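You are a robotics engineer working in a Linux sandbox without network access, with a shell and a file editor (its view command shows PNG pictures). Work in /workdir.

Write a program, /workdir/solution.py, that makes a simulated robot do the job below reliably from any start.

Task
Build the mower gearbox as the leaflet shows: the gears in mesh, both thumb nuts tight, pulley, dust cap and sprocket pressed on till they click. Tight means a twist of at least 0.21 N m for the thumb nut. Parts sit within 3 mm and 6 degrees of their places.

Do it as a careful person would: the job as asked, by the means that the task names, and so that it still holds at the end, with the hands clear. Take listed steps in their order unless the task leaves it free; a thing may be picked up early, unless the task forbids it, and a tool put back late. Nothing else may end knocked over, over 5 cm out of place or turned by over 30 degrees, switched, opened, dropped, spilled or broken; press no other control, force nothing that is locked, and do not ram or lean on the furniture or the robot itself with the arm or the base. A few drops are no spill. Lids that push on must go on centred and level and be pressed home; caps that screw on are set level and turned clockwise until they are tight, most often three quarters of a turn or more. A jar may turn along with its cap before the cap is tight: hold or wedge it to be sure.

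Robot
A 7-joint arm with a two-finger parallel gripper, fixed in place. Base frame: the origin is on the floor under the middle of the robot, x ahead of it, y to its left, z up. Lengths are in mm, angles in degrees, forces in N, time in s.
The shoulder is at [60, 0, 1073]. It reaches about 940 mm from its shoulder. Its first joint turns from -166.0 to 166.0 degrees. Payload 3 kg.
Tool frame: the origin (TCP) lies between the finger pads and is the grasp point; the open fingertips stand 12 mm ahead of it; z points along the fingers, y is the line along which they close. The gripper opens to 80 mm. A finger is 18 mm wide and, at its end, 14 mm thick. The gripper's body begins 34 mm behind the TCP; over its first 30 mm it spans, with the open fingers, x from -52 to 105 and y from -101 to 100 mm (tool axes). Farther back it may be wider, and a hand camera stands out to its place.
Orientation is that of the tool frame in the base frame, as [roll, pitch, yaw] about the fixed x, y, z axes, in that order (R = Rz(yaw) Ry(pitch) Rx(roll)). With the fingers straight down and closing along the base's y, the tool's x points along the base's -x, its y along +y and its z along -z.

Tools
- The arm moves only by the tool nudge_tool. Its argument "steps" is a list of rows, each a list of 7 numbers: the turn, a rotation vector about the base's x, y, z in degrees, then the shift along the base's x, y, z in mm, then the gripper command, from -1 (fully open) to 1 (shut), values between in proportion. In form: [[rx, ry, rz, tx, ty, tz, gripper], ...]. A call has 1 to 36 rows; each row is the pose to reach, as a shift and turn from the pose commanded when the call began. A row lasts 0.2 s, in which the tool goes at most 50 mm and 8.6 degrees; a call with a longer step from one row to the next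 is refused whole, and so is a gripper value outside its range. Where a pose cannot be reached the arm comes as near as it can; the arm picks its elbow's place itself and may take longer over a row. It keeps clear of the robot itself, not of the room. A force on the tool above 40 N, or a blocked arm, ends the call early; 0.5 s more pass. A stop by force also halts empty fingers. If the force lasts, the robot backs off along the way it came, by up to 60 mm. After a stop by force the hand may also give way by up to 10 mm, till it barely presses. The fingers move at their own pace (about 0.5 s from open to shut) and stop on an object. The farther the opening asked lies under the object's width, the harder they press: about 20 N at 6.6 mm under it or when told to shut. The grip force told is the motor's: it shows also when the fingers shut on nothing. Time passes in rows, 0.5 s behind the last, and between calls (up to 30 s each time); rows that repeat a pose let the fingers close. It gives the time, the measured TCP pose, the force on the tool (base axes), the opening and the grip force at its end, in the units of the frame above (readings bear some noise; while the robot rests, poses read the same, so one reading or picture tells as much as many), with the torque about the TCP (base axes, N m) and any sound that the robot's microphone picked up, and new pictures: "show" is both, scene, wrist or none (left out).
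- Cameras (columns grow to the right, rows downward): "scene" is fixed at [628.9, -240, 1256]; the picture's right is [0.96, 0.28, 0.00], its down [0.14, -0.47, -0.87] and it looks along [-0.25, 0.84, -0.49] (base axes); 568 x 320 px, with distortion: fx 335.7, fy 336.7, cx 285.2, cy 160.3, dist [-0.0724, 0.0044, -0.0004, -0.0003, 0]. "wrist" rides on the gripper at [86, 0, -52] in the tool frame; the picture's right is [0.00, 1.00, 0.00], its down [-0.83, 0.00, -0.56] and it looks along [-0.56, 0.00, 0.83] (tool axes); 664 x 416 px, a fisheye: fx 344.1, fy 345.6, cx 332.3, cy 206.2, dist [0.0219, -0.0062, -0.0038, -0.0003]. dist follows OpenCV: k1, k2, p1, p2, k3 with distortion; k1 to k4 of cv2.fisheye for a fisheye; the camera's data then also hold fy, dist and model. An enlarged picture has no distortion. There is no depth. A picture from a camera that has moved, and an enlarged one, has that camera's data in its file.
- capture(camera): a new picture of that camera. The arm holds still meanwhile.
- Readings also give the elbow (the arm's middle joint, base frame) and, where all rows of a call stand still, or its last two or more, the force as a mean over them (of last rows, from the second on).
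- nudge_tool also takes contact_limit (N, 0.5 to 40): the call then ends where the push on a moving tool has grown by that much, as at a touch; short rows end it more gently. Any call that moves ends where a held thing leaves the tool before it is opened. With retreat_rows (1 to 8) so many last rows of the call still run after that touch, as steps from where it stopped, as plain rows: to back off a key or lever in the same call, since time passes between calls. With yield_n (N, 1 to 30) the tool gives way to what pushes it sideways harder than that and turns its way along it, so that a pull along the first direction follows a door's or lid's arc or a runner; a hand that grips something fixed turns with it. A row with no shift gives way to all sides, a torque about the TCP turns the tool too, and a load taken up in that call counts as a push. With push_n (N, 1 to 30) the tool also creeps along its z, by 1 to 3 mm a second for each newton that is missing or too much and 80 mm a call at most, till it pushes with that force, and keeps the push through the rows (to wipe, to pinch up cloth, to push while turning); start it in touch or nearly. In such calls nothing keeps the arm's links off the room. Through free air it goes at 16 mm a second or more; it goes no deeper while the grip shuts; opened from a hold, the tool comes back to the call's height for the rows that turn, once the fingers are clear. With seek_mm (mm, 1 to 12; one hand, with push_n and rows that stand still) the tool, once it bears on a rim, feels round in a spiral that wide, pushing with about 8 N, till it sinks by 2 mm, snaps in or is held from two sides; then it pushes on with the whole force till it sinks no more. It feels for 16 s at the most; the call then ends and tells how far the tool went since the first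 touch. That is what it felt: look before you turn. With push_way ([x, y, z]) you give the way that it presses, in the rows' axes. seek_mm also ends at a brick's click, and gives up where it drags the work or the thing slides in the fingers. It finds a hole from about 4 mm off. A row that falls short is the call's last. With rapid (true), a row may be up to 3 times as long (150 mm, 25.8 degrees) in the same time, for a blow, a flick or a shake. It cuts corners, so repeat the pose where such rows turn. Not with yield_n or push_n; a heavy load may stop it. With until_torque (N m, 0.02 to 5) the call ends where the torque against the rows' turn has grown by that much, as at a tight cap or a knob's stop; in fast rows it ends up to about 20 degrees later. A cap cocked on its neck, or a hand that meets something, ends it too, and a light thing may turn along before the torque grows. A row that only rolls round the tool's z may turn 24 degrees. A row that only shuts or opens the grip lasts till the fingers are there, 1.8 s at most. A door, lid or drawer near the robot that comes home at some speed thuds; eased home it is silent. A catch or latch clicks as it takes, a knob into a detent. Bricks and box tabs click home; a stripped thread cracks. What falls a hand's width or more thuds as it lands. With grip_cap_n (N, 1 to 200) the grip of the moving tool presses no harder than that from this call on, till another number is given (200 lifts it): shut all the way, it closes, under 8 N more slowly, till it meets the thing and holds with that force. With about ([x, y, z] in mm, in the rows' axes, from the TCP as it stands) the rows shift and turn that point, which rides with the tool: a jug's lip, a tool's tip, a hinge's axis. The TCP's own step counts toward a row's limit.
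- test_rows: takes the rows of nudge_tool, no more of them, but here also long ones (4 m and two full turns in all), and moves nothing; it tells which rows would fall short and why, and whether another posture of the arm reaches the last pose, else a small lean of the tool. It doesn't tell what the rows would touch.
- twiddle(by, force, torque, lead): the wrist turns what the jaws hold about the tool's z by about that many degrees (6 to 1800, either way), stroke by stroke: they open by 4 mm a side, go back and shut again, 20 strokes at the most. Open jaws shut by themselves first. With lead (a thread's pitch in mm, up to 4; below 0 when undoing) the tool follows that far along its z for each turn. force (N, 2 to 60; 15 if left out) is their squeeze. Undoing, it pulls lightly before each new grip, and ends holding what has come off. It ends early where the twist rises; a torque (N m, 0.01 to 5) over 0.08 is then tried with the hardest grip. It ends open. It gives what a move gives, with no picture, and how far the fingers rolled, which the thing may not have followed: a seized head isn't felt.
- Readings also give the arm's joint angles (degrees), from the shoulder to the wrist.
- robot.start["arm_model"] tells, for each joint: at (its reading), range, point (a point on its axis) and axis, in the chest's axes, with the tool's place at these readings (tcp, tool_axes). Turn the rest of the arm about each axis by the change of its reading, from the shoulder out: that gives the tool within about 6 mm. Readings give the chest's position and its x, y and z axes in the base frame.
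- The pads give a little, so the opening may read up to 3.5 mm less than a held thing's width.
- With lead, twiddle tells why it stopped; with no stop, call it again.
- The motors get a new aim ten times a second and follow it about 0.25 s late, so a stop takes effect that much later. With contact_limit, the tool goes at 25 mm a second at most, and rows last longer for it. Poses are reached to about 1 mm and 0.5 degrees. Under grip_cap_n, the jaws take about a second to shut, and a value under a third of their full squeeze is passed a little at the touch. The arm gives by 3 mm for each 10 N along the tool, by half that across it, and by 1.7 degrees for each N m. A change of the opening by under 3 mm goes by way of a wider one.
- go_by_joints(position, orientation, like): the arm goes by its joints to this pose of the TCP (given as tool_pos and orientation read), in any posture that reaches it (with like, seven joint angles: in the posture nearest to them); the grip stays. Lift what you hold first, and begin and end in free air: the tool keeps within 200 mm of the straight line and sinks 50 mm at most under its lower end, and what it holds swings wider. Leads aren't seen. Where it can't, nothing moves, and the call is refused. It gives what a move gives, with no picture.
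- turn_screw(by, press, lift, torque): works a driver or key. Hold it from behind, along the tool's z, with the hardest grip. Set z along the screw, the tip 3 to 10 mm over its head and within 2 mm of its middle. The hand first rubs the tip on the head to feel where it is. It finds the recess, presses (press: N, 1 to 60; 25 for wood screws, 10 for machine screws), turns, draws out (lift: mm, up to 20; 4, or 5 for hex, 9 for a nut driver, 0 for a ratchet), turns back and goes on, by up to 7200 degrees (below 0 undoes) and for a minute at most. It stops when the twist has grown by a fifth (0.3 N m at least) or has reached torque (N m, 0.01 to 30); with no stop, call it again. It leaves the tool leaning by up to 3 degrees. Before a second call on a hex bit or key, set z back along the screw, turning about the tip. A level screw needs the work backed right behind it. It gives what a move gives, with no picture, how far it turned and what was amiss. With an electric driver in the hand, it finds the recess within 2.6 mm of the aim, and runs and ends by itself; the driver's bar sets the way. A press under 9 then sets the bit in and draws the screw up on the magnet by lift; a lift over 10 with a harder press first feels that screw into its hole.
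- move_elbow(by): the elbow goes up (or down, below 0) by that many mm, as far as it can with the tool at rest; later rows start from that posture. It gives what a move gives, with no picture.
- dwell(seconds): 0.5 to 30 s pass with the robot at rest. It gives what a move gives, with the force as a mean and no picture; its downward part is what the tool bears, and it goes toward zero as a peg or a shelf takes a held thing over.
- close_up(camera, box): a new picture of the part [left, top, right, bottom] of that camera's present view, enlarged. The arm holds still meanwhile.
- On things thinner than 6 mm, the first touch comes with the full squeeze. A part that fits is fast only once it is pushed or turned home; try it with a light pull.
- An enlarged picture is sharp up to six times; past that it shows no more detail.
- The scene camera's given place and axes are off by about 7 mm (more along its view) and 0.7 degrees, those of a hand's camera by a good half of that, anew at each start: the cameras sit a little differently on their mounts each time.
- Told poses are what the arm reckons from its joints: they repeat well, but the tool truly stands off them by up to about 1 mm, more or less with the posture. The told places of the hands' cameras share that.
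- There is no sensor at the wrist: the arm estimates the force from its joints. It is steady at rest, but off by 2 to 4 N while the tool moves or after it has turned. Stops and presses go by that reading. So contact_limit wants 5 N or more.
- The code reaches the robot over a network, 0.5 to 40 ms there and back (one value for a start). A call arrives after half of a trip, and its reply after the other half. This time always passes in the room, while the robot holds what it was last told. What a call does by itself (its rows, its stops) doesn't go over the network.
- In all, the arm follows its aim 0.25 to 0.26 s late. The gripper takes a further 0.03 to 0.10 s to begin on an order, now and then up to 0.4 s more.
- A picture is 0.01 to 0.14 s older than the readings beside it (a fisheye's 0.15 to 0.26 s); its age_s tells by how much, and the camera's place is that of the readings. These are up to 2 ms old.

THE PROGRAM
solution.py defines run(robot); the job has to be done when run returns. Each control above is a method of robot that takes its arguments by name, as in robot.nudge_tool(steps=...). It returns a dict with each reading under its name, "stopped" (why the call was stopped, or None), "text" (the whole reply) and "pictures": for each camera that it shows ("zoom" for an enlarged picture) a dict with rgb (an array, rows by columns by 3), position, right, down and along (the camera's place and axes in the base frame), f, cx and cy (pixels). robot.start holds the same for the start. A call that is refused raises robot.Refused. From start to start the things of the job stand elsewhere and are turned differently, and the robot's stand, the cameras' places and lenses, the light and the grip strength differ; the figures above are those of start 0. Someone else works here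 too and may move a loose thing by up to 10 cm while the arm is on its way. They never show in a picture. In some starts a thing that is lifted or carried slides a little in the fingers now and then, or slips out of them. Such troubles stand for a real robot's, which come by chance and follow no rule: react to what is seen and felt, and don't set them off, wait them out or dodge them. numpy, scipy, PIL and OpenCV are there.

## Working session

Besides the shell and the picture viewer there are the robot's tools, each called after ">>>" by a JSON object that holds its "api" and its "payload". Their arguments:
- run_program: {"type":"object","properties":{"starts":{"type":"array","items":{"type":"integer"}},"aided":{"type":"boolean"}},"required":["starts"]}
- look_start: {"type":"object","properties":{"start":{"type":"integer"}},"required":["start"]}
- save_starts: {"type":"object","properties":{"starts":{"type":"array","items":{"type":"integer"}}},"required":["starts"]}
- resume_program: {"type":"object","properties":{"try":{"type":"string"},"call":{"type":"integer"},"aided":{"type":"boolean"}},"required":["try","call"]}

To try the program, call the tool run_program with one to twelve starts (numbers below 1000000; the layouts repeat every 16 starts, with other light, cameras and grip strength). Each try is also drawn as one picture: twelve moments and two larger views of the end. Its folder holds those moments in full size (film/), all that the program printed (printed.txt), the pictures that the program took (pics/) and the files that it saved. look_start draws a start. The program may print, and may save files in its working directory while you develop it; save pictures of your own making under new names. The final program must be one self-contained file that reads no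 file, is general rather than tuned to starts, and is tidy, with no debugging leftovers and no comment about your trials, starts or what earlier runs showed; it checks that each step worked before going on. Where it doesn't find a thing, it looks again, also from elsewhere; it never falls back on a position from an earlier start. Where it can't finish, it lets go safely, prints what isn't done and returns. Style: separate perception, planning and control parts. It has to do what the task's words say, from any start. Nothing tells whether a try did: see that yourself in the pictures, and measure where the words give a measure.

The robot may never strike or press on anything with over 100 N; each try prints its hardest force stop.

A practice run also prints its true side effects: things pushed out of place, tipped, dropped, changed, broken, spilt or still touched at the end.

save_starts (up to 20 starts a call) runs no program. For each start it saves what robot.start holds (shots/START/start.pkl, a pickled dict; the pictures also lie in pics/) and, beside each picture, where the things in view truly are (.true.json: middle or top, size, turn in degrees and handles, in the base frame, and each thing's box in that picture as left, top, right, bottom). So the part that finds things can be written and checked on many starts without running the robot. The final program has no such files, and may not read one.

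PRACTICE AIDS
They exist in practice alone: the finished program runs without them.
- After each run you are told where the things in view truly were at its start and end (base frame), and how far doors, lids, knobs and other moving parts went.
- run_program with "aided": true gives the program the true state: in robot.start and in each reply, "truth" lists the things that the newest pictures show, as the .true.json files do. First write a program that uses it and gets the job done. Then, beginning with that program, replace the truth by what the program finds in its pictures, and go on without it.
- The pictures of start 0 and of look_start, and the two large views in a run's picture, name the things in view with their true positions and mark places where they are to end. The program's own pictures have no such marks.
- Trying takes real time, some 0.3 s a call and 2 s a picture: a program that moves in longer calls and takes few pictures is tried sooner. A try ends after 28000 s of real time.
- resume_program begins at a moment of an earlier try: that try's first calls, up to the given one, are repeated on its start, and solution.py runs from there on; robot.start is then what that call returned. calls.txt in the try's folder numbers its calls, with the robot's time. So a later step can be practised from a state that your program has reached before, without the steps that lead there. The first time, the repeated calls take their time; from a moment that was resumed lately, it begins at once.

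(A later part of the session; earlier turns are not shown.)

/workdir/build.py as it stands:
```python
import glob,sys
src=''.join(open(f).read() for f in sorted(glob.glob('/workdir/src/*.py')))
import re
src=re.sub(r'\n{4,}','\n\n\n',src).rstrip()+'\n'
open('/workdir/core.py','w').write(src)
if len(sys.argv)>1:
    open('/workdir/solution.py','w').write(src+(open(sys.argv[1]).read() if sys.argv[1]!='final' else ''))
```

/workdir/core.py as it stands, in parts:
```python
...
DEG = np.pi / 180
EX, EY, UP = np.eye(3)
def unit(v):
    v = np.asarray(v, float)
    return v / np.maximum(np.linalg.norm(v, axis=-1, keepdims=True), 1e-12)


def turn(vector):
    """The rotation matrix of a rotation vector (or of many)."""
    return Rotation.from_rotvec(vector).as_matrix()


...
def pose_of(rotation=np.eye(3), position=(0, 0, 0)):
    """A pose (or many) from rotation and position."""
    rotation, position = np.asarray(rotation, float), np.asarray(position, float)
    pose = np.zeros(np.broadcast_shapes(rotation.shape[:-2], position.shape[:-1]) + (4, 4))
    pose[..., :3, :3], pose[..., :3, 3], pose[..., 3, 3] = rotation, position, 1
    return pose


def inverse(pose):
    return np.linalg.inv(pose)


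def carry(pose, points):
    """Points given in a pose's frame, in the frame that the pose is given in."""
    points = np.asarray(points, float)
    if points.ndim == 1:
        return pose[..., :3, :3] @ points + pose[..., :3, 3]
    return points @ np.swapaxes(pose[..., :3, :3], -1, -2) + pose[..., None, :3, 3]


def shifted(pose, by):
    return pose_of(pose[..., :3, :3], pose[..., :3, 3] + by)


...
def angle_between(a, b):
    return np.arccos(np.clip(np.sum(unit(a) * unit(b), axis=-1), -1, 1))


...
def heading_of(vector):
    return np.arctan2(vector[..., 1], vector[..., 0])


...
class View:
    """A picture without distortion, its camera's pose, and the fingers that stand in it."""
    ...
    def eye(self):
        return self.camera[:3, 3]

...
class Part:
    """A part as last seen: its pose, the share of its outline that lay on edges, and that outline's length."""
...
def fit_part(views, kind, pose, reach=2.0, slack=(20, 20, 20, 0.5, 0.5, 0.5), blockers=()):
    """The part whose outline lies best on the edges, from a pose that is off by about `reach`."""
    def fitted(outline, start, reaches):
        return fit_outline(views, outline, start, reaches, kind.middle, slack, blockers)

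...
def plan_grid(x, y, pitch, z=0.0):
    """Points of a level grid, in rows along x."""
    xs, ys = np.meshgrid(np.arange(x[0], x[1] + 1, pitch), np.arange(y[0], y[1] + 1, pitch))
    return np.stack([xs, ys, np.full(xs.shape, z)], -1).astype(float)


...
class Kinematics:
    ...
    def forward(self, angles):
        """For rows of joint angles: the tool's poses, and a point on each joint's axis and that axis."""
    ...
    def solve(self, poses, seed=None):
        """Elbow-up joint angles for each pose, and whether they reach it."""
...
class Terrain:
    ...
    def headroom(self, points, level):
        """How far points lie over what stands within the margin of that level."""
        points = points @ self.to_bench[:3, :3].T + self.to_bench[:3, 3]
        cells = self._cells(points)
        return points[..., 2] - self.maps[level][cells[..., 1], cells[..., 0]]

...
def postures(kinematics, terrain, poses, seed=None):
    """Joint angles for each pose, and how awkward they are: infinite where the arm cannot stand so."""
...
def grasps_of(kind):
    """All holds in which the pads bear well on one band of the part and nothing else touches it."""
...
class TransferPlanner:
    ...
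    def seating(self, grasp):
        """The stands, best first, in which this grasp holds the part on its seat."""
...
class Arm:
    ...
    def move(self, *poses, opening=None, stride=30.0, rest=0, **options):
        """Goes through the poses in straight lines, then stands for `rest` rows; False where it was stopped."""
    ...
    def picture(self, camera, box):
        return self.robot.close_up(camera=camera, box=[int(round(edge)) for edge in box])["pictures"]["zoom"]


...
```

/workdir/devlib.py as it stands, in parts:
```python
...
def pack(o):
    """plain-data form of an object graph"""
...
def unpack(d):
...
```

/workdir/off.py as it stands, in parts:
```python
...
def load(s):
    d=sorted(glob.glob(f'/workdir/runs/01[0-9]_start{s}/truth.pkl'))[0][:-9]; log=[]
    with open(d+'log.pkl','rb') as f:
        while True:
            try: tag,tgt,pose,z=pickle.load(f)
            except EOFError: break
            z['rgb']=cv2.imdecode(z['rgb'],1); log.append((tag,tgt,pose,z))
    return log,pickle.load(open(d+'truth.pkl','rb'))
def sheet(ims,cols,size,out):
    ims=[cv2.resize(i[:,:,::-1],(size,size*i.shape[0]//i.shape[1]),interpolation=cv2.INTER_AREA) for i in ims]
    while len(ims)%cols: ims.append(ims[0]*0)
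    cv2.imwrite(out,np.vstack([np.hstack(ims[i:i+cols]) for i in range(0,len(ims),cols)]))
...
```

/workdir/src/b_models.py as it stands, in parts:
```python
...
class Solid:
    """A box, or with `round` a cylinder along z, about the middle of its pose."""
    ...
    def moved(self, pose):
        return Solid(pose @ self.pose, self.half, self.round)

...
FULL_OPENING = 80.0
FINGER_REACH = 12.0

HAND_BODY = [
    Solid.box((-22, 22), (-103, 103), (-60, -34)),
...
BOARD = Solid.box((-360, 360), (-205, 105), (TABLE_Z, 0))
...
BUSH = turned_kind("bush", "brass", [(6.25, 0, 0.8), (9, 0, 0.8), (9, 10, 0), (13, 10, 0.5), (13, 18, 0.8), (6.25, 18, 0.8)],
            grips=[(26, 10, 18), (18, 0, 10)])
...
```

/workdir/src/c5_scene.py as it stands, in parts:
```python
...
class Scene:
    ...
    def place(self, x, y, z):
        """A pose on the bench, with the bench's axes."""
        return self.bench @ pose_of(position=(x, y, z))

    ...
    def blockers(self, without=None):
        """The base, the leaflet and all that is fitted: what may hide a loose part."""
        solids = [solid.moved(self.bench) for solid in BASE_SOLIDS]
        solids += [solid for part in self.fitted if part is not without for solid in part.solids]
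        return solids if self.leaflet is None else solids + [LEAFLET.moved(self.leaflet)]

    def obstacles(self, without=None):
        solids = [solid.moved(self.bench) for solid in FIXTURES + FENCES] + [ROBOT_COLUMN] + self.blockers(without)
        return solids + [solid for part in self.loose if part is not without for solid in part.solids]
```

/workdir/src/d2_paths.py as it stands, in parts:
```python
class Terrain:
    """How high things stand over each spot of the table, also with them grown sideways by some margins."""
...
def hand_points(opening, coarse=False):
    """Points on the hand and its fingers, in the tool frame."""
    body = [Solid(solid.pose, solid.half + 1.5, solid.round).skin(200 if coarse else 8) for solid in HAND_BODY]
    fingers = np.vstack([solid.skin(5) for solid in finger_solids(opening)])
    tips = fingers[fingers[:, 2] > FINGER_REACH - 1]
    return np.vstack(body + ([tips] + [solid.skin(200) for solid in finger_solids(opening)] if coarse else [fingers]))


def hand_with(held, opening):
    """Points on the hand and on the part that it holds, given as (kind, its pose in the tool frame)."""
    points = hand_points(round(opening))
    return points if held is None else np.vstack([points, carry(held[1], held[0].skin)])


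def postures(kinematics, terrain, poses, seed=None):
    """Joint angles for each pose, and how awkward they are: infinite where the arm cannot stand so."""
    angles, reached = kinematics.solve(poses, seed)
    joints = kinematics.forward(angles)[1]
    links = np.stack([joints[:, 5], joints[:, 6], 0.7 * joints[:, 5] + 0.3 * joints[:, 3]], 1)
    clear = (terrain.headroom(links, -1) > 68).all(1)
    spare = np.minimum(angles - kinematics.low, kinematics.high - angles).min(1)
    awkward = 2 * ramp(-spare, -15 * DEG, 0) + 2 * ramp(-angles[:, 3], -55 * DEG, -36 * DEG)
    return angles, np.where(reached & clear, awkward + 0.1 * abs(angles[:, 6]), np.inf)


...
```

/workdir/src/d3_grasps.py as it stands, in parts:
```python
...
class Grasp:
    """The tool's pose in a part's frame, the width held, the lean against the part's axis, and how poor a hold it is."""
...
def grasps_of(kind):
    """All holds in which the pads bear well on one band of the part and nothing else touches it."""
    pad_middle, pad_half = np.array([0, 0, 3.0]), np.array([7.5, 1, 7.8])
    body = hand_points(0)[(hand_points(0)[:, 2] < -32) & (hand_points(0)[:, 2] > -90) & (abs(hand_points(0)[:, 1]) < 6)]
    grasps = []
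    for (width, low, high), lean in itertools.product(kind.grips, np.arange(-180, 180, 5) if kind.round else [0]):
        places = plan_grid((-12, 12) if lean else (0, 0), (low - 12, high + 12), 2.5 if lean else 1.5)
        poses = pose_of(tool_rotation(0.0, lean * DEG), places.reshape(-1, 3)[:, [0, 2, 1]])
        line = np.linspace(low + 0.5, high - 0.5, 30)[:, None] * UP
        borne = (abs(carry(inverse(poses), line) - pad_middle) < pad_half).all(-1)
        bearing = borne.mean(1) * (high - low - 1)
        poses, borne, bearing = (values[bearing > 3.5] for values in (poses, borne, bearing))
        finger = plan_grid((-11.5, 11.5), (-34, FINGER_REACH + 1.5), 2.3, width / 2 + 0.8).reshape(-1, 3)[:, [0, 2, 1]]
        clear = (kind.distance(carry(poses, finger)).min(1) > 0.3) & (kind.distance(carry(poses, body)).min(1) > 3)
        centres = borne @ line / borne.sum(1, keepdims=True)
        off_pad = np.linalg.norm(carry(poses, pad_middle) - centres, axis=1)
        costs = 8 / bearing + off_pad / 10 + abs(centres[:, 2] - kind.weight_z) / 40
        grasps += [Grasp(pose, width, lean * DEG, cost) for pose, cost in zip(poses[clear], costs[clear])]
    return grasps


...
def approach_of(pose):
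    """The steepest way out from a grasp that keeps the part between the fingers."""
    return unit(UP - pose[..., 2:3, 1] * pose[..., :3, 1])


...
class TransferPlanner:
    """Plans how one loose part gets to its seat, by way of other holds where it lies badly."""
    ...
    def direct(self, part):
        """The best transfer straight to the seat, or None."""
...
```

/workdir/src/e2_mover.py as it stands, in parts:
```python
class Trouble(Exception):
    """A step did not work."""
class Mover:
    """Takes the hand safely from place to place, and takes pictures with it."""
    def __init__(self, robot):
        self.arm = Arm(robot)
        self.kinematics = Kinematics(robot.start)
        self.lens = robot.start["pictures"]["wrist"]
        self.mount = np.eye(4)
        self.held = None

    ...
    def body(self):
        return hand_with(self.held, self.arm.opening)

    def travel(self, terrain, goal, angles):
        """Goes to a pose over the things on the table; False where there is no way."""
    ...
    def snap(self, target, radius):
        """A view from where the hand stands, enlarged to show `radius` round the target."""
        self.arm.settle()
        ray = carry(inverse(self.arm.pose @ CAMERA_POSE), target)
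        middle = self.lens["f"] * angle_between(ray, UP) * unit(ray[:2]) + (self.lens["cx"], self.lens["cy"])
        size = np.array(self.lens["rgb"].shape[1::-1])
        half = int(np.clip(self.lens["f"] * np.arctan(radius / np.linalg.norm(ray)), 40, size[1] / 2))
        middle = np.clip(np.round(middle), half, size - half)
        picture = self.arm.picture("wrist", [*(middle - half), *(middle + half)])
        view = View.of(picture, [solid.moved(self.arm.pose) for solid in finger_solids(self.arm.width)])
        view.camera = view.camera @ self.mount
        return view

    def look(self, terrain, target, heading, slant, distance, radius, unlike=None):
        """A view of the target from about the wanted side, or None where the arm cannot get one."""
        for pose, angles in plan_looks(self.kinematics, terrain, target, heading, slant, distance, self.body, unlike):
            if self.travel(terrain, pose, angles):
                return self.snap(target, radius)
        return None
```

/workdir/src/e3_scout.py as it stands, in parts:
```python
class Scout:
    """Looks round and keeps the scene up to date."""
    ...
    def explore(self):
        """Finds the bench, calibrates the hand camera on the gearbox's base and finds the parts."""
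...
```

```bash
cd /workdir && python3 - <<'EOF'
p='/workdir/src/d3_grasps.py'; s=open(p).read()
s=s.replace('''        places = plan_grid((-12, 12) if lean else (0, 0), (low - 12, high + 12), 2.5 if lean else 1.5)
''','''        places = plan_grid((-12.5, 12.5) if lean else (0, 0), (low - 12, high + 12), 2.5 if lean else 1.5)
''')
s=s.replace('''        grasps += [Grasp(pose, width, lean * DEG, cost) for pose, cost in zip(poses[clear], costs[clear])]
''','''        grasps += [Grasp(shifted(pose, aside * EX), width, lean * DEG, cost + abs(aside) / 12)
                   for pose, cost in zip(poses[clear], costs[clear]) for aside in ([0] if kind.round else range(-30, 31, 15))]
''')
open(p,'w').write(s)
p='/workdir/src/e2_mover.py'; s=open(p).read()
s=s.replace("return hand_with(self.held, self.arm.opening)","return hand_with(self.held, self.arm.width)")
open(p,'w').write(s)
p='/workdir/src/d2_paths.py'; s=open(p).read()
s=s.replace('''    """Points on the hand and on the part that it holds, given as (kind, its pose in the tool frame)."""
    points = hand_points(round(opening))
    return points if held is None else np.vstack([points, carry(held[1], held[0].skin)])''','''    """Points on the hand and on the part that it holds, whose pose is given in the tool frame."""
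    points = hand_points(round(opening))
    return points if held is None else np.vstack([points, carry(held.pose, held.kind.skin)])''')
open(p,'w').write(s)
p='/workdir/src/c5_scene.py'; s=open(p).read()
s=s.replace('''    def obstacles(self''','''    def screens(self, part):
        """All that may hide some of this part."""
        near = [other for other in self.loose if other is not part and np.linalg.norm(other.middle - part.middle) < 160]
        return self.blockers(part) + [solid for other in near for solid in other.solids] + [BOARD.moved(self.bench)]

    def obstacles(self''')
open(p,'w').write(s)
p='/workdir/src/e3_scout.py'; s=open(p).read()
s+='''
    def near_views(self, place, radius, terrain=None):
        """Up to two near views of a place, from different sides."""
        terrain = terrain or Terrain(self.scene)
        views = self.look(terrain, place, -135, 26, 130 + radius, radius)
        return views + self.look(terrain, place, -45, 26, 130 + radius, radius, views[0].eye if views else None)

    def locate(self, part):
        """Looks closely at a loose part and notes how it lies; gives the views, or none where it is not there."""
        scene, screens = self.scene, self.scene.screens(part)
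        views = self.near_views(part.middle, part.kind.size + 30)
        seen = fit_part(views, part.kind, part.pose, 2.5, blockers=screens) if views else None
        if seen is None or not seen.plausible:
            return []
        part.pose, part.support, part.length = seen.pose, seen.support, seen.length
        return views
'''
open(p,'w').write(s)
EOF
cat > src/e4_handler.py <<'EOF'


class Handler:
    """Takes parts, carries them and lets them go."""

    TOUCH = 9.0

    def __init__(self, mover, scout):
        self.mover, self.arm, self.scene = mover, mover.arm, scout.scene

    def go(self, terrain, pose, angles):
        """Travels to a pose, in the posture nearest to these joint angles."""
        angles, reached = self.mover.kinematics.solve(pose[None], angles)
        if not (reached[0] and self.mover.travel(terrain, pose, angles[0])):
            raise Trouble("the arm found no way")

    def take(self, part, transfer, views):
        """Grips a loose part, after a last look at it from over the grasp, and lifts it."""
        arm, pick = self.arm, transfer.pick
        way = approach_of(pick.pose)
        rise = way * (max(carry(part.pose, part.kind.skin)[:, 2].max() - pick.pose[2, 3], 0) + 35)
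        self.go(Terrain(self.scene), shifted(pick.pose, rise), pick.angles)
        arm.move(opening=pick.opening, rest=2)
        view, screens = self.mover.snap(part.middle, part.kind.size + 12), self.scene.screens(part)
        seen = fit_part([*views, view], part.kind, part.pose, 1.5, blockers=screens)
        goal = shifted(pick.pose, seen.middle - part.middle)
        if not arm.move(goal, stride=10, contact_limit=self.TOUCH) and np.linalg.norm((arm.pose - goal)[:3, 3]) > 3:
            raise Trouble("the fingers met something")
        arm.move(opening=0, rest=1)
        if abs(arm.width + 1.3 - transfer.grasp.width) > 3.5:
            raise Trouble("the fingers did not close on the part")
        self.scene.loose.remove(part)
        self.mover.held = Part(part.kind, inverse(transfer.grasp.pose))
        arm.move(shifted(goal, rise), stride=12)
EOF
python3 build.py
cat >> devlib.py <<'EOF'
class Wrapped:
    """counts and logs the robot's calls"""
    def __init__(self,robot,n=0): self.r=robot; self.start=robot.start; self.Refused=robot.Refused; self.n=n
    def __getattr__(self,name):
        def call(**k):
            r=getattr(self.r,name)(**k); self.n+=1
            if name not in('close_up','dwell','capture'):
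                o={a:b for a,b in k.items() if a not in('steps','position','orientation','like')}
                st=k.get('steps'); 
                B=getattr(self,'B',np.eye(4)); p=carry(inverse(B),r['tool_pos'])
                extra=r['text'] if (r['stopped'] or name=='twiddle' or 'push_n' in k or 'ound' in r['text']) else ''
                extra=' | '.join(l for l in extra.split('\n') if not l.startswith(('time','tool_pos','orientation','ft_force','moment','grip_','joint angles','elbow','chest')))
                log(f"#{self.n} {r['time']:.0f}s {name[:6]}{'' if st is None else len(st)} {o or ''} p={p.round(1)} F={(B[:3,:3].T@r['ft_force']).round(1)} w={r['grip_width']} {extra}")
            return r
        return call
def log(*a):
    with open('log.txt','a') as f: print(*a,file=f)
def keep_views():
    old=Mover.snap
    def snap(self,*a):
        import inspect
        v=old(self,*a); tag='/'.join(f.function for f in inspect.stack()[1:5])
        with open('views.pkl','ab') as f: pickle.dump(dict(n=ROBOT.n,tag=tag,jpg=cv2.imencode('.png',v.rgb)[1],camera=v.camera,lens=v.lens,fingers=[(s.pose,s.half) for s in v.fingers],tool=self.arm.pose,target=a[0],held=pack(self.held)),f)
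        return v
    Mover.snap=snap
def save_state(name,obj):
    pickle.dump((ROBOT.n,pack(obj)),open(f'state_{name}.pkl','wb')); log(f'== state {name} after call {ROBOT.n}')
def load_state(path):
    n,d=pickle.load(open(path,'rb')); ROBOT.n=n; return unpack(d)
np.set_printoptions(suppress=True,precision=2,linewidth=200)
EOF
cat > dev2.py <<'EOF'
def run(robot):
    global ROBOT
    ROBOT=robot=Wrapped(robot); keep_views()
    m=Mover(robot); sc=Scout(m); sc.explore(); S=sc.scene; robot.B=S.bench; arm=m.arm
    save_state('explored',(m,sc))
    h=Handler(m,sc)
    for x in (-45,0,45):
        seat=S.place(x,0,12)
        c=[(p,TransferPlanner(m.kinematics,S,p,seat).direct(p)) for p in S.loose if p.kind is BUSH]
        part=min([a for a in c if a[1]],key=lambda a:a[1].cost)[0]
        before=part.middle; views=sc.locate(part); log('locate',part.middle-before,part.support,part.tilt/DEG)
        T=TransferPlanner(m.kinematics,S,part,seat).direct(part)
        h.take(part,T,views)
        h.go(Terrain(S),shifted(T.place.pose,UP*25),T.place.angles)
        v=m.snap(carry(arm.pose@m.held.pose,BUSH.middle),60)
        q=fit_part([v],BUSH,arm.pose@m.held.pose,2,(1.5,1.5,1.5,.05,.05,.5)); d=inverse(arm.pose)@q.pose
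        log('held',d[:3,3]-m.held.pose[:3,3],d[:3,2],q.support,q.length)
        save_state(f'hover{x}',(m,sc,T))
        arm.move(shifted(T.place.pose,UP*13),stride=6,rest=1); log('err',carry(inverse(S.bench),arm.pose[:3,3])-carry(inverse(S.bench),arm.aim[:3,3]))
        arm.move(rest=15,push_n=10,seek_mm=3)
        log('depth',(arm.pose-T.place.pose)[2,3])
        arm.move(opening=T.place.opening,rest=1); arm.move(shifted(arm.aim,UP*40)); m.held=None
        v=m.snap(seat[:3,3],60); q=fit_part([v],BUSH,seat,2,(1.5,1.5,1.5,.05,.05,.5),S.blockers()); log('seated',carry(inverse(seat),q.pose[:3,3]),q.support)
        S.fitted.append(Part(BUSH,seat))
    save_state('bushes',(m,sc))
EOF
python3 - <<'EOF'
s=open('/workdir/build.py').read()
s=s.replace("src+(open(sys.argv[1]).read() if","src+(open('/workdir/devlib.py').read()+open(sys.argv[1]).read() if")
open('/workdir/build.py','w').write(s)
p='/workdir/src/e2_mover.py'; s=open(p).read()
s=s.replace('''        self.lens = robot.start["pictures"]["wrist"]
''','''        picture = robot.start["pictures"]["wrist"]
        self.focal, self.centre = picture["f"], np.array([picture["cx"], picture["cy"]])
        self.size = np.array(picture["rgb"].shape[1::-1])
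''').replace('''self.lens["f"] * angle_between(ray, UP) * unit(ray[:2]) + (self.lens["cx"], self.lens["cy"])
        size = np.array(self.lens["rgb"].shape[1::-1])
''','''self.focal * angle_between(ray, UP) * unit(ray[:2]) + self.centre
''').replace('self.lens["f"] * np.arctan','self.focal * np.arctan').replace("40, size[1] / 2","40, self.size[1] / 2").replace("half, size - half","half, self.size - half")
open(p,'w').write(s)
EOF
python3 build.py dev2.py && python3 -c "import solution"
```

```text
(no output)
```

>>> {"api": "run_program", "payload": {"starts": [0]}}

```text
start 0: the program crashed; ended at 8 s after 3 calls; force stops 0; side effects: none; picture: runs/013_start0/film.png
truly, at the start (base frame, mm): flanged bush middle [188.0, 789.0, 763.0], turned 134.0 degrees; flanged bush middle [557.0, 660.0, 749.0], turned -42.0 degrees; flanged bush middle [272.0, 643.0, 763.0], turned 108.0 degrees; flanged bush middle [470.0, 339.0, 763.0], turned 36.0 degrees; flanged bush middle [578.0, 204.0, 763.0], turned 150.0 degrees; pinion shaft middle [179.0, 582.0, 796.0], turned -178.0 degrees; double gear shaft middle [398.0, 797.0, 782.0], turned 138.0 degrees; large gear shaft middle [209.0, 682.0, 796.0], turned -45.0 degrees; pillar middle [506.0, 644.0, 774.0], turned 102.0 degrees; pillar middle [738.0, 419.0, 774.0], turned -22.0 degrees; bridge plate middle [339.0, 467.0, 771.0], turned -45.0 degrees; thumb nut middle [552.0, 576.0, 764.0], turned -1.0 degrees; thumb nut middle [668.0, 493.0, 764.0], turned -77.0 degrees; belt pulley middle [344.0, 361.0, 756.0], turned 79.0 degrees; dust cap middle [221.0, 474.0, 750.0], turned -94.0 degrees; drive sprocket middle [452.0, 256.0, 752.0], turned 83.0 degrees
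truly, at the end (base frame, mm): flanged bush middle [188.0, 789.0, 763.0], turned 134.0 degrees; flanged bush middle [328.0, 767.0, 763.0], turned -165.0 degrees; flanged bush middle [557.0, 660.0, 749.0], turned -42.0 degrees; flanged bush middle [272.0, 643.0, 763.0], turned 108.0 degrees; flanged bush middle [470.0, 339.0, 763.0], turned 36.0 degrees; flanged bush middle [578.0, 204.0, 763.0], turned 150.0 degrees; pinion shaft middle [179.0, 582.0, 796.0], turned -178.0 degrees; double gear shaft middle [398.0, 797.0, 782.0], turned 138.0 degrees; large gear shaft middle [209.0, 682.0, 796.0], turned -45.0 degrees; pillar middle [506.0, 644.0, 774.0], turned 102.0 degrees; pillar middle [738.0, 419.0, 774.0], turned -22.0 degrees; bridge plate middle [339.0, 467.0, 771.0], turned -45.0 degrees; thumb nut middle [552.0, 576.0, 764.0], turned -1.0 degrees; thumb nut middle [668.0, 493.0, 764.0], turned -77.0 degrees; belt pulley middle [344.0, 361.0, 756.0], turned 79.0 degrees; dust cap middle [221.0, 474.0, 750.0], turned -94.0 degrees
g of the above exception, another exception occurred:

Traceback (most recent call last):
  File "solution.py", line 1675, in run
    m=Mover(robot); sc=Scout(m); sc.explore(); S=sc.scene; robot.B=S.bench; arm=m.arm
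                                 ~~~~~~~~~~^^
  File "solution.py", line 1508, in explore
    views = self._find_base()
  File "solution.py", line 1530, in _find_base
    views += [view for side in sides for view in self.look(terrain, middle, *side, 150)]
                                                 ~~~~~~~~~^^^^^^^^^^^^^^^^^^^^^^^^^^^^^
  File "solution.py", line 1503, in look
    view = self.mover.look(terrain, place, heading, slant * DEG, distance, radius, unlike)
  File "solution.py", line 1488, in look
    if self.travel(terrain, pose, angles):
       ~~~~~~~~~~~^^^^^^^^^^^^^^^^^^^^^^^
  File "solution.py", line 1464, in travel
    return arm.swing_to(arrival, arrival_angles) and (np.allclose(arrival, goal, atol=0.01) or arm.move(goal))
           ~~~~~~~~~~~~^^^^^^^^^^^^^^^^^^^^^^^^^
  File "solution.py", line 1418, in swing_to
    self.reading = self.robot.go_by_joints(position=pose[:3, 3].tolist(), orientation=orientation.tolist(),
                   ~~~~~~~~~~~~~~~~~~~~~~~^^^^^^^^^^^^^^^^^^^^^^^^^^^^^^^^^^^^^^^^^^^^^^^^^^^^^^^^^^^^^^^^^
  File "solution.py", line 1651, in call
    B=getattr(self,'B',np.eye(4)); p=carry(inverse(B),r['tool_pos'])
                                           ~~~~~~~^^^
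  File "solution.py", line 49, in inverse
    return np.linalg.inv(pose)
           ~~~~~~~~~~~~~^^^^^^
numpy.linalg.LinAlgError: 0-dimensional array given. Array must be at least two-dimensional
```

```bash
cd /workdir && sed -i "s/self.n=n$/self.n=n; self.B=np.eye(4)/; s/B=getattr(self,'B',np.eye(4))/B=self.B/" devlib.py && python3 build.py dev2.py && python3 -c "import solution"
```

```text
(no output)
```

>>> {"api": "run_program", "payload": {"starts": [0]}}

```text
start 0: the program crashed; ended at 78 s after 65 calls; force stops 0; side effects: none; picture: runs/014_start0/film.png
truly, at the start (base frame, mm): flanged bush middle [188.0, 789.0, 763.0], turned 134.0 degrees; flanged bush middle [557.0, 660.0, 749.0], turned -42.0 degrees; flanged bush middle [272.0, 643.0, 763.0], turned 108.0 degrees; flanged bush middle [470.0, 339.0, 763.0], turned 36.0 degrees; flanged bush middle [578.0, 204.0, 763.0], turned 150.0 degrees; pinion shaft middle [179.0, 582.0, 796.0], turned -178.0 degrees; double gear shaft middle [398.0, 797.0, 782.0], turned 138.0 degrees; large gear shaft middle [209.0, 682.0, 796.0], turned -45.0 degrees; pillar middle [506.0, 644.0, 774.0], turned 102.0 degrees; pillar middle [738.0, 419.0, 774.0], turned -22.0 degrees; bridge plate middle [339.0, 467.0, 771.0], turned -45.0 degrees; thumb nut middle [552.0, 576.0, 764.0], turned -1.0 degrees; thumb nut middle [668.0, 493.0, 764.0], turned -77.0 degrees; belt pulley middle [344.0, 361.0, 756.0], turned 79.0 degrees; dust cap middle [221.0, 474.0, 750.0], turned -94.0 degrees; drive sprocket middle [452.0, 256.0, 752.0], turned 83.0 degrees
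truly, at the end (base frame, mm): flanged bush middle [188.0, 789.0, 763.0], turned 134.0 degrees; flanged bush middle [328.0, 767.0, 763.0], turned -165.0 degrees; flanged bush middle [557.0, 660.0, 749.0], turned -42.0 degrees; flanged bush middle [272.0, 643.0, 763.0], turned 108.0 degrees; flanged bush middle [470.0, 339.0, 763.0], turned 36.0 degrees; flanged bush middle [578.0, 204.0, 763.0], turned 150.0 degrees; pinion shaft middle [179.0, 582.0, 796.0], turned -178.0 degrees; double gear shaft middle [398.0, 797.0, 782.0], turned 138.0 degrees; large gear shaft middle [209.0, 682.0, 796.0], turned -45.0 degrees; pillar middle [506.0, 644.0, 774.0], turned 102.0 degrees; pillar middle [738.0, 419.0, 774.0], turned -22.0 degrees; bridge plate middle [339.0, 467.0, 771.0], turned -45.0 degrees; thumb nut middle [552.0, 576.0, 764.0], turned -1.0 degrees; thumb nut middle [668.0, 493.0, 764.0], turned -77.0 degrees; belt pulley middle [344.0, 361.0, 756.0], turned 79.0 degrees; dust cap middle [221.0, 474.0, 750.0], turned -94.0 degrees
Traceback (most recent call last):
  File "solution.py", line 1681, in run
    part=min([a for a in c if a[1]],key=lambda a:a[1].cost)[0]
         ~~~^^^^^^^^^^^^^^^^^^^^^^^^^^^^^^^^^^^^^^^^^^^^^^^
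ValueError: min() iterable argument is empty
```

```bash
cd /workdir && cat >> off.py <<'EOF'
def state(run,name):
    return unpack(pickle.load(open(glob.glob(f'/workdir/runs/{run}*/state_{name}.pkl')[0],'rb'))[1])
def run_views(run):
    out=[]
    with open(glob.glob(f'/workdir/runs/{run}*/views.pkl')[0],'rb') as f:
        while True:
            try: d=pickle.load(f)
            except EOFError: return out
            v=View(cv2.imdecode(d['jpg'],1),d['camera'],d['lens'],[Solid(p,h) for p,h in d['fingers']])
            v.n,v.tag,v.tool,v.target,v.held=d['n'],d['tag'],d['tool'],d['target'],unpack(d['held']); out.append(v)
def show_scene(S):
    print('bench',S.bench[:3,3],round(heading_of(S.bench[:3,0])/DEG,2),'leaflet',None if S.leaflet is None else carry(inverse(S.bench),S.leaflet[:3,3]).round())
    print('; '.join(f'{p.kind.name[:5]} {carry(inverse(S.bench),p.middle).round().astype(int)} t{p.tilt/DEG:.0f} s{p.support:.2f}' for p in S.loose))
EOF
python3 - <<'EOF'
from off import *
m,sc=state('014','explored'); S=sc.scene; show_scene(S)
p=[p for p in S.loose if p.kind is BUSH][0]
pl=TransferPlanner(m.kinematics,S,p,S.place(-45,0,12))
for g in grasps_of(BUSH):
    if g.lean==0: print(g.pose[2,3],[(round(heading_of((inverse(S.bench)@s.pose)[:3,0])/DEG),round(s.cost,1)) for s in pl.seating(g)[:2]])
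EOF
```

```text
bench [444.46 573.14 753.55] -44.99 leaflet [-56. 224. -14.]
bridg [   0 -150   17] t0 s1.00; large [-245  -90   43] t0 s0.79; doubl [-192  125   29] t0 s0.74; pulle [  78 -222    4] t19 s0.75; pinio [-195 -182   44] t0 s0.78; bush [-172  -73   10] t1 s0.81; pilla [-8 93 21] t0 s0.79; bush [ 17 141  -4] t1 s0.76; thumb [73 77 12] t1 s0.76; bush [ 182 -148   10] t0 s0.76; sproc [ 228 -219   -3] t9 s0.72; bush [-335  -29   10] t0 s0.75; bush [ 354 -167   10] t2 s0.75; pilla [316  98  21] t0 s0.74; thumb [214 101  11] t0 s0.71; bush [-220   54   10] t1 s0.70; dust  [ -89 -229   -2] t0 s0.70
10.0 []
11.5 []
13.0 []
14.5 []
16.0 []
17.5 []
19.0 []
20.5 []
22.0 []
23.5 []
```

```bash
cd /workdir && python3 - <<'EOF'
from off import *
m,sc=state('014','explored'); S=sc.scene
p=[p for p in S.loose if p.kind is BUSH][0]
pl=TransferPlanner(m.kinematics,S,p,S.place(-45,0,12)); T=pl.terrain
g=[g for g in grasps_of(BUSH) if g.lean==0][-1]
for a in (0,30,90,150,180):
    P=pl.seat@pose_of(turn(a*DEG*UP))@g.pose
    pts=carry(P,hand_points(34)); h=T.headroom(pts,0); i=h.argmin(); print(a,h.min(),carry(inverse(S.bench),pts[i]),hand_points(34)[i],postures(m.kinematics,T,P[None])[1])
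print(m.mount, carry(inverse(S.bench),[50,0,0]))
EOF
```

```text
0 -5.999999999999886 [-99.5   3.7  76. ] [-54.5  -3.7 -40.5] [inf]
30 1.5000019073487465 [-68.73  22.1   23.5 ] [ -9.5 -31.   12. ] [inf]
90 -13.999999999999886 [-103.06    0.     68.  ] [  0.   -58.06 -32.5 ] [inf]
150 1.5000019073487465 [-68.73 -22.1   23.5 ] [  9.5 -31.   12. ] [inf]
180 1.5000019073487465 [-35.5  -21.67  23.5 ] [ -9.5  -21.67  12.  ] [inf]
[[ 1.   -0.01  0.    2.39]
 [ 0.01  1.   -0.   -0.53]
 [-0.    0.    1.   -9.46]
 [ 0.    0.    0.    1.  ]] [ 126.26 -684.22 -753.55]
```

```bash
cd /workdir && python3 - <<'EOF'
from off import *
m,sc=state('014','explored'); S=sc.scene; K=m.kinematics
p=[p for p in S.loose if p.kind is BUSH][0]
pl=TransferPlanner(m.kinematics,S,p,S.place(-45,0,12)); T=pl.terrain
g=[g for g in grasps_of(BUSH) if g.lean==0][-1]
P=pl.seat@pose_of(turn(np.outer([30*DEG,180*DEG],UP)))@g.pose
a,r=K.solve(P); print(a/DEG,r,K.low/DEG,K.high/DEG); t,j,ax=K.forward(a); print(carry(inverse(S.bench),j[0]),T.headroom(j[0],-1),(t-P)[0])
print(carry(inverse(t[0]),j[0,4:]))
EOF
```

```text
[[  59.74   48.3     0.     88.85    0.02   42.89 -105.32]
 [  59.79   48.26   -0.01   88.94   -0.06   42.77  104.79]] [ True  True] [-159.  -94. -159.   12. -159.  -27. -201.] [159.  94. 159. 168. 159. 173. 111.]
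[[ 133.4  -677.07  319.35]
 [ 133.4  -677.07  319.35]
 [  73.38 -448.87  529.57]
 [  59.41 -395.77  467.94]
 [ -22.37  -84.73  242.49]
 [ -22.37  -84.73  242.49]
 [ -44.82    0.19  135.4 ]] [-27.1  -27.1  543.57 481.94 220.49 220.49  53.4 ] [[ 0. -0.  0.  0.]
 [-0. -0.  0.  0.]
 [ 0. -0. -0.  0.]
 [ 0.  0.  0.  0.]]
[[ -22.77   84.69 -206.99]
 [ -22.77   84.69 -206.99]
 [   0.25   -0.07  -99.9 ]]
```

```bash
cd /workdir && python3 - <<'EOF'
p='/workdir/src/d2_paths.py'; s=open(p).read()
s=s.replace("links = np.stack([joints[:, 5], joints[:, 6], 0.7","links = np.stack([joints[:, 5], carry(poses, -WRIST_BACK * UP), 0.7")
open(p,'w').write(s)
p='/workdir/src/b_models.py'; s=open(p).read()
s=s.replace("FINGER_REACH = 12.0\n","FINGER_REACH = 12.0\nWRIST_BACK = 207.0\n")
open(p,'w').write(s)
s=open('dev2.py').read()
s=s.replace("    m=Mover(robot); sc=Scout(m); sc.explore(); S=sc.scene; robot.B=S.bench; arm=m.arm\n    save_state('explored',(m,sc))\n","    m,sc=load_state('/workdir/runs/014_start0/state_explored.pkl'); S=sc.scene; robot.B=S.bench; arm=m.arm\n")
open('dev2.py','w').write(s)
EOF
python3 build.py dev2.py; grep state runs/014_start0/log.txt; tail -2 runs/014_start0/calls.txt
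```

```text
== state explored after call 65
64 77.9 s dwell
65 77.9 s close_up
```

>>> {"api": "resume_program", "payload": {"try": "runs/014_start0", "call": 65}}

```text
start 0: the program crashed; ended at 98 s after 13 calls; force stops 0; side effects: none; picture: runs/015_start0/film.png
truly, at the start (base frame, mm): flanged bush middle [188.0, 789.0, 763.0], turned 134.0 degrees; flanged bush middle [557.0, 660.0, 749.0], turned -42.0 degrees; flanged bush middle [272.0, 643.0, 763.0], turned 108.0 degrees; flanged bush middle [470.0, 339.0, 763.0], turned 36.0 degrees; flanged bush middle [578.0, 204.0, 763.0], turned 150.0 degrees; pinion shaft middle [179.0, 582.0, 796.0], turned -178.0 degrees; double gear shaft middle [398.0, 797.0, 782.0], turned 138.0 degrees; large gear shaft middle [209.0, 682.0, 796.0], turned -45.0 degrees; pillar middle [506.0, 644.0, 774.0], turned 102.0 degrees; pillar middle [738.0, 419.0, 774.0], turned -22.0 degrees; bridge plate middle [339.0, 467.0, 771.0], turned -45.0 degrees; thumb nut middle [552.0, 576.0, 764.0], turned -1.0 degrees; thumb nut middle [668.0, 493.0, 764.0], turned -77.0 degrees; belt pulley middle [344.0, 361.0, 756.0], turned 79.0 degrees; dust cap middle [221.0, 474.0, 750.0], turned -94.0 degrees; drive sprocket middle [452.0, 256.0, 752.0], turned 83.0 degrees
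truly, at the end (base frame, mm): flanged bush middle [328.0, 767.0, 763.0], turned -165.0 degrees; flanged bush middle [557.0, 660.0, 749.0], turned -42.0 degrees; flanged bush middle [509.0, 380.0, 763.0], turned 33.0 degrees; flanged bush middle [578.0, 204.0, 763.0], turned 150.0 degrees; pinion shaft middle [179.0, 582.0, 796.0], turned -178.0 degrees; double gear shaft middle [398.0, 797.0, 782.0], turned 138.0 degrees; pillar middle [506.0, 644.0, 774.0], turned 102.0 degrees; pillar middle [738.0, 419.0, 774.0], turned -22.0 degrees; bridge plate middle [339.0, 467.0, 771.0], turned -45.0 degrees; thumb nut middle [552.0, 576.0, 764.0], turned -1.0 degrees; thumb nut middle [668.0, 493.0, 764.0], turned -77.0 degrees; belt pulley middle [344.0, 361.0, 756.0], turned 79.0 degrees; dust cap middle [221.0, 474.0, 750.0], turned -94.0 degrees; drive sprocket middle [452.0, 256.0, 752.0], turned 83.0 degrees; gearbox board middle [410.0, 537.0, 755.0], turned -45.0 degrees; gearbox base middle [445.0, 573.0, 794.0], turned -45.0 degrees
Traceback (most recent call last):
  File "solution.py", line 1684, in run
    h.take(part,T,views)
    ~~~~~~^^^^^^^^^^^^^^
  File "solution.py", line 1610, in take
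    raise Trouble("the fingers did not close on the part")
<run_path>.Trouble: the fingers did not close on the part
```

```bash
cd /workdir && cat runs/015_start0/log.txt | cut -c1-220; python3 - <<'EOF'
from off import *
V=run_views('015'); sheet([v.rgb for v in V],3,330,'v/a.png')
EOF
```

```text
#66 84s go_by_  p=[ 188.1 -141.8  115.1] F=[ 1.6 -0.1  1.8] w=80.0 
#69 88s go_by_  p=[ 176.1 -142.2  115.3] F=[ 1.1 -1.6  2.3] w=80.0 
locate [-0.07  0.49 -0.36] 0.8183259587509042 0.41230897244141684
#72 92s go_by_  p=[ 181.  -148.    59.8] F=[ 0.5 -1.1  0.6] w=80.0 
#73 93s nudge_1  p=[ 181.3 -147.8   58.9] F=[ 0.6 -0.5  1.3] w=80.0 
#74 94s nudge_2  p=[ 181.3 -147.9   59. ] F=[ 1.1 -0.4  0.7] w=40.0 
#77 97s nudge_4 {'contact_limit': 9.0} p=[ 181.5 -147.9   23.9] F=[ 0.6 -0.1  2. ] w=40.0 
#78 98s nudge_1  p=[ 181.5 -147.8   24. ] F=[0.1 0.1 1.8] w=0.0 
```

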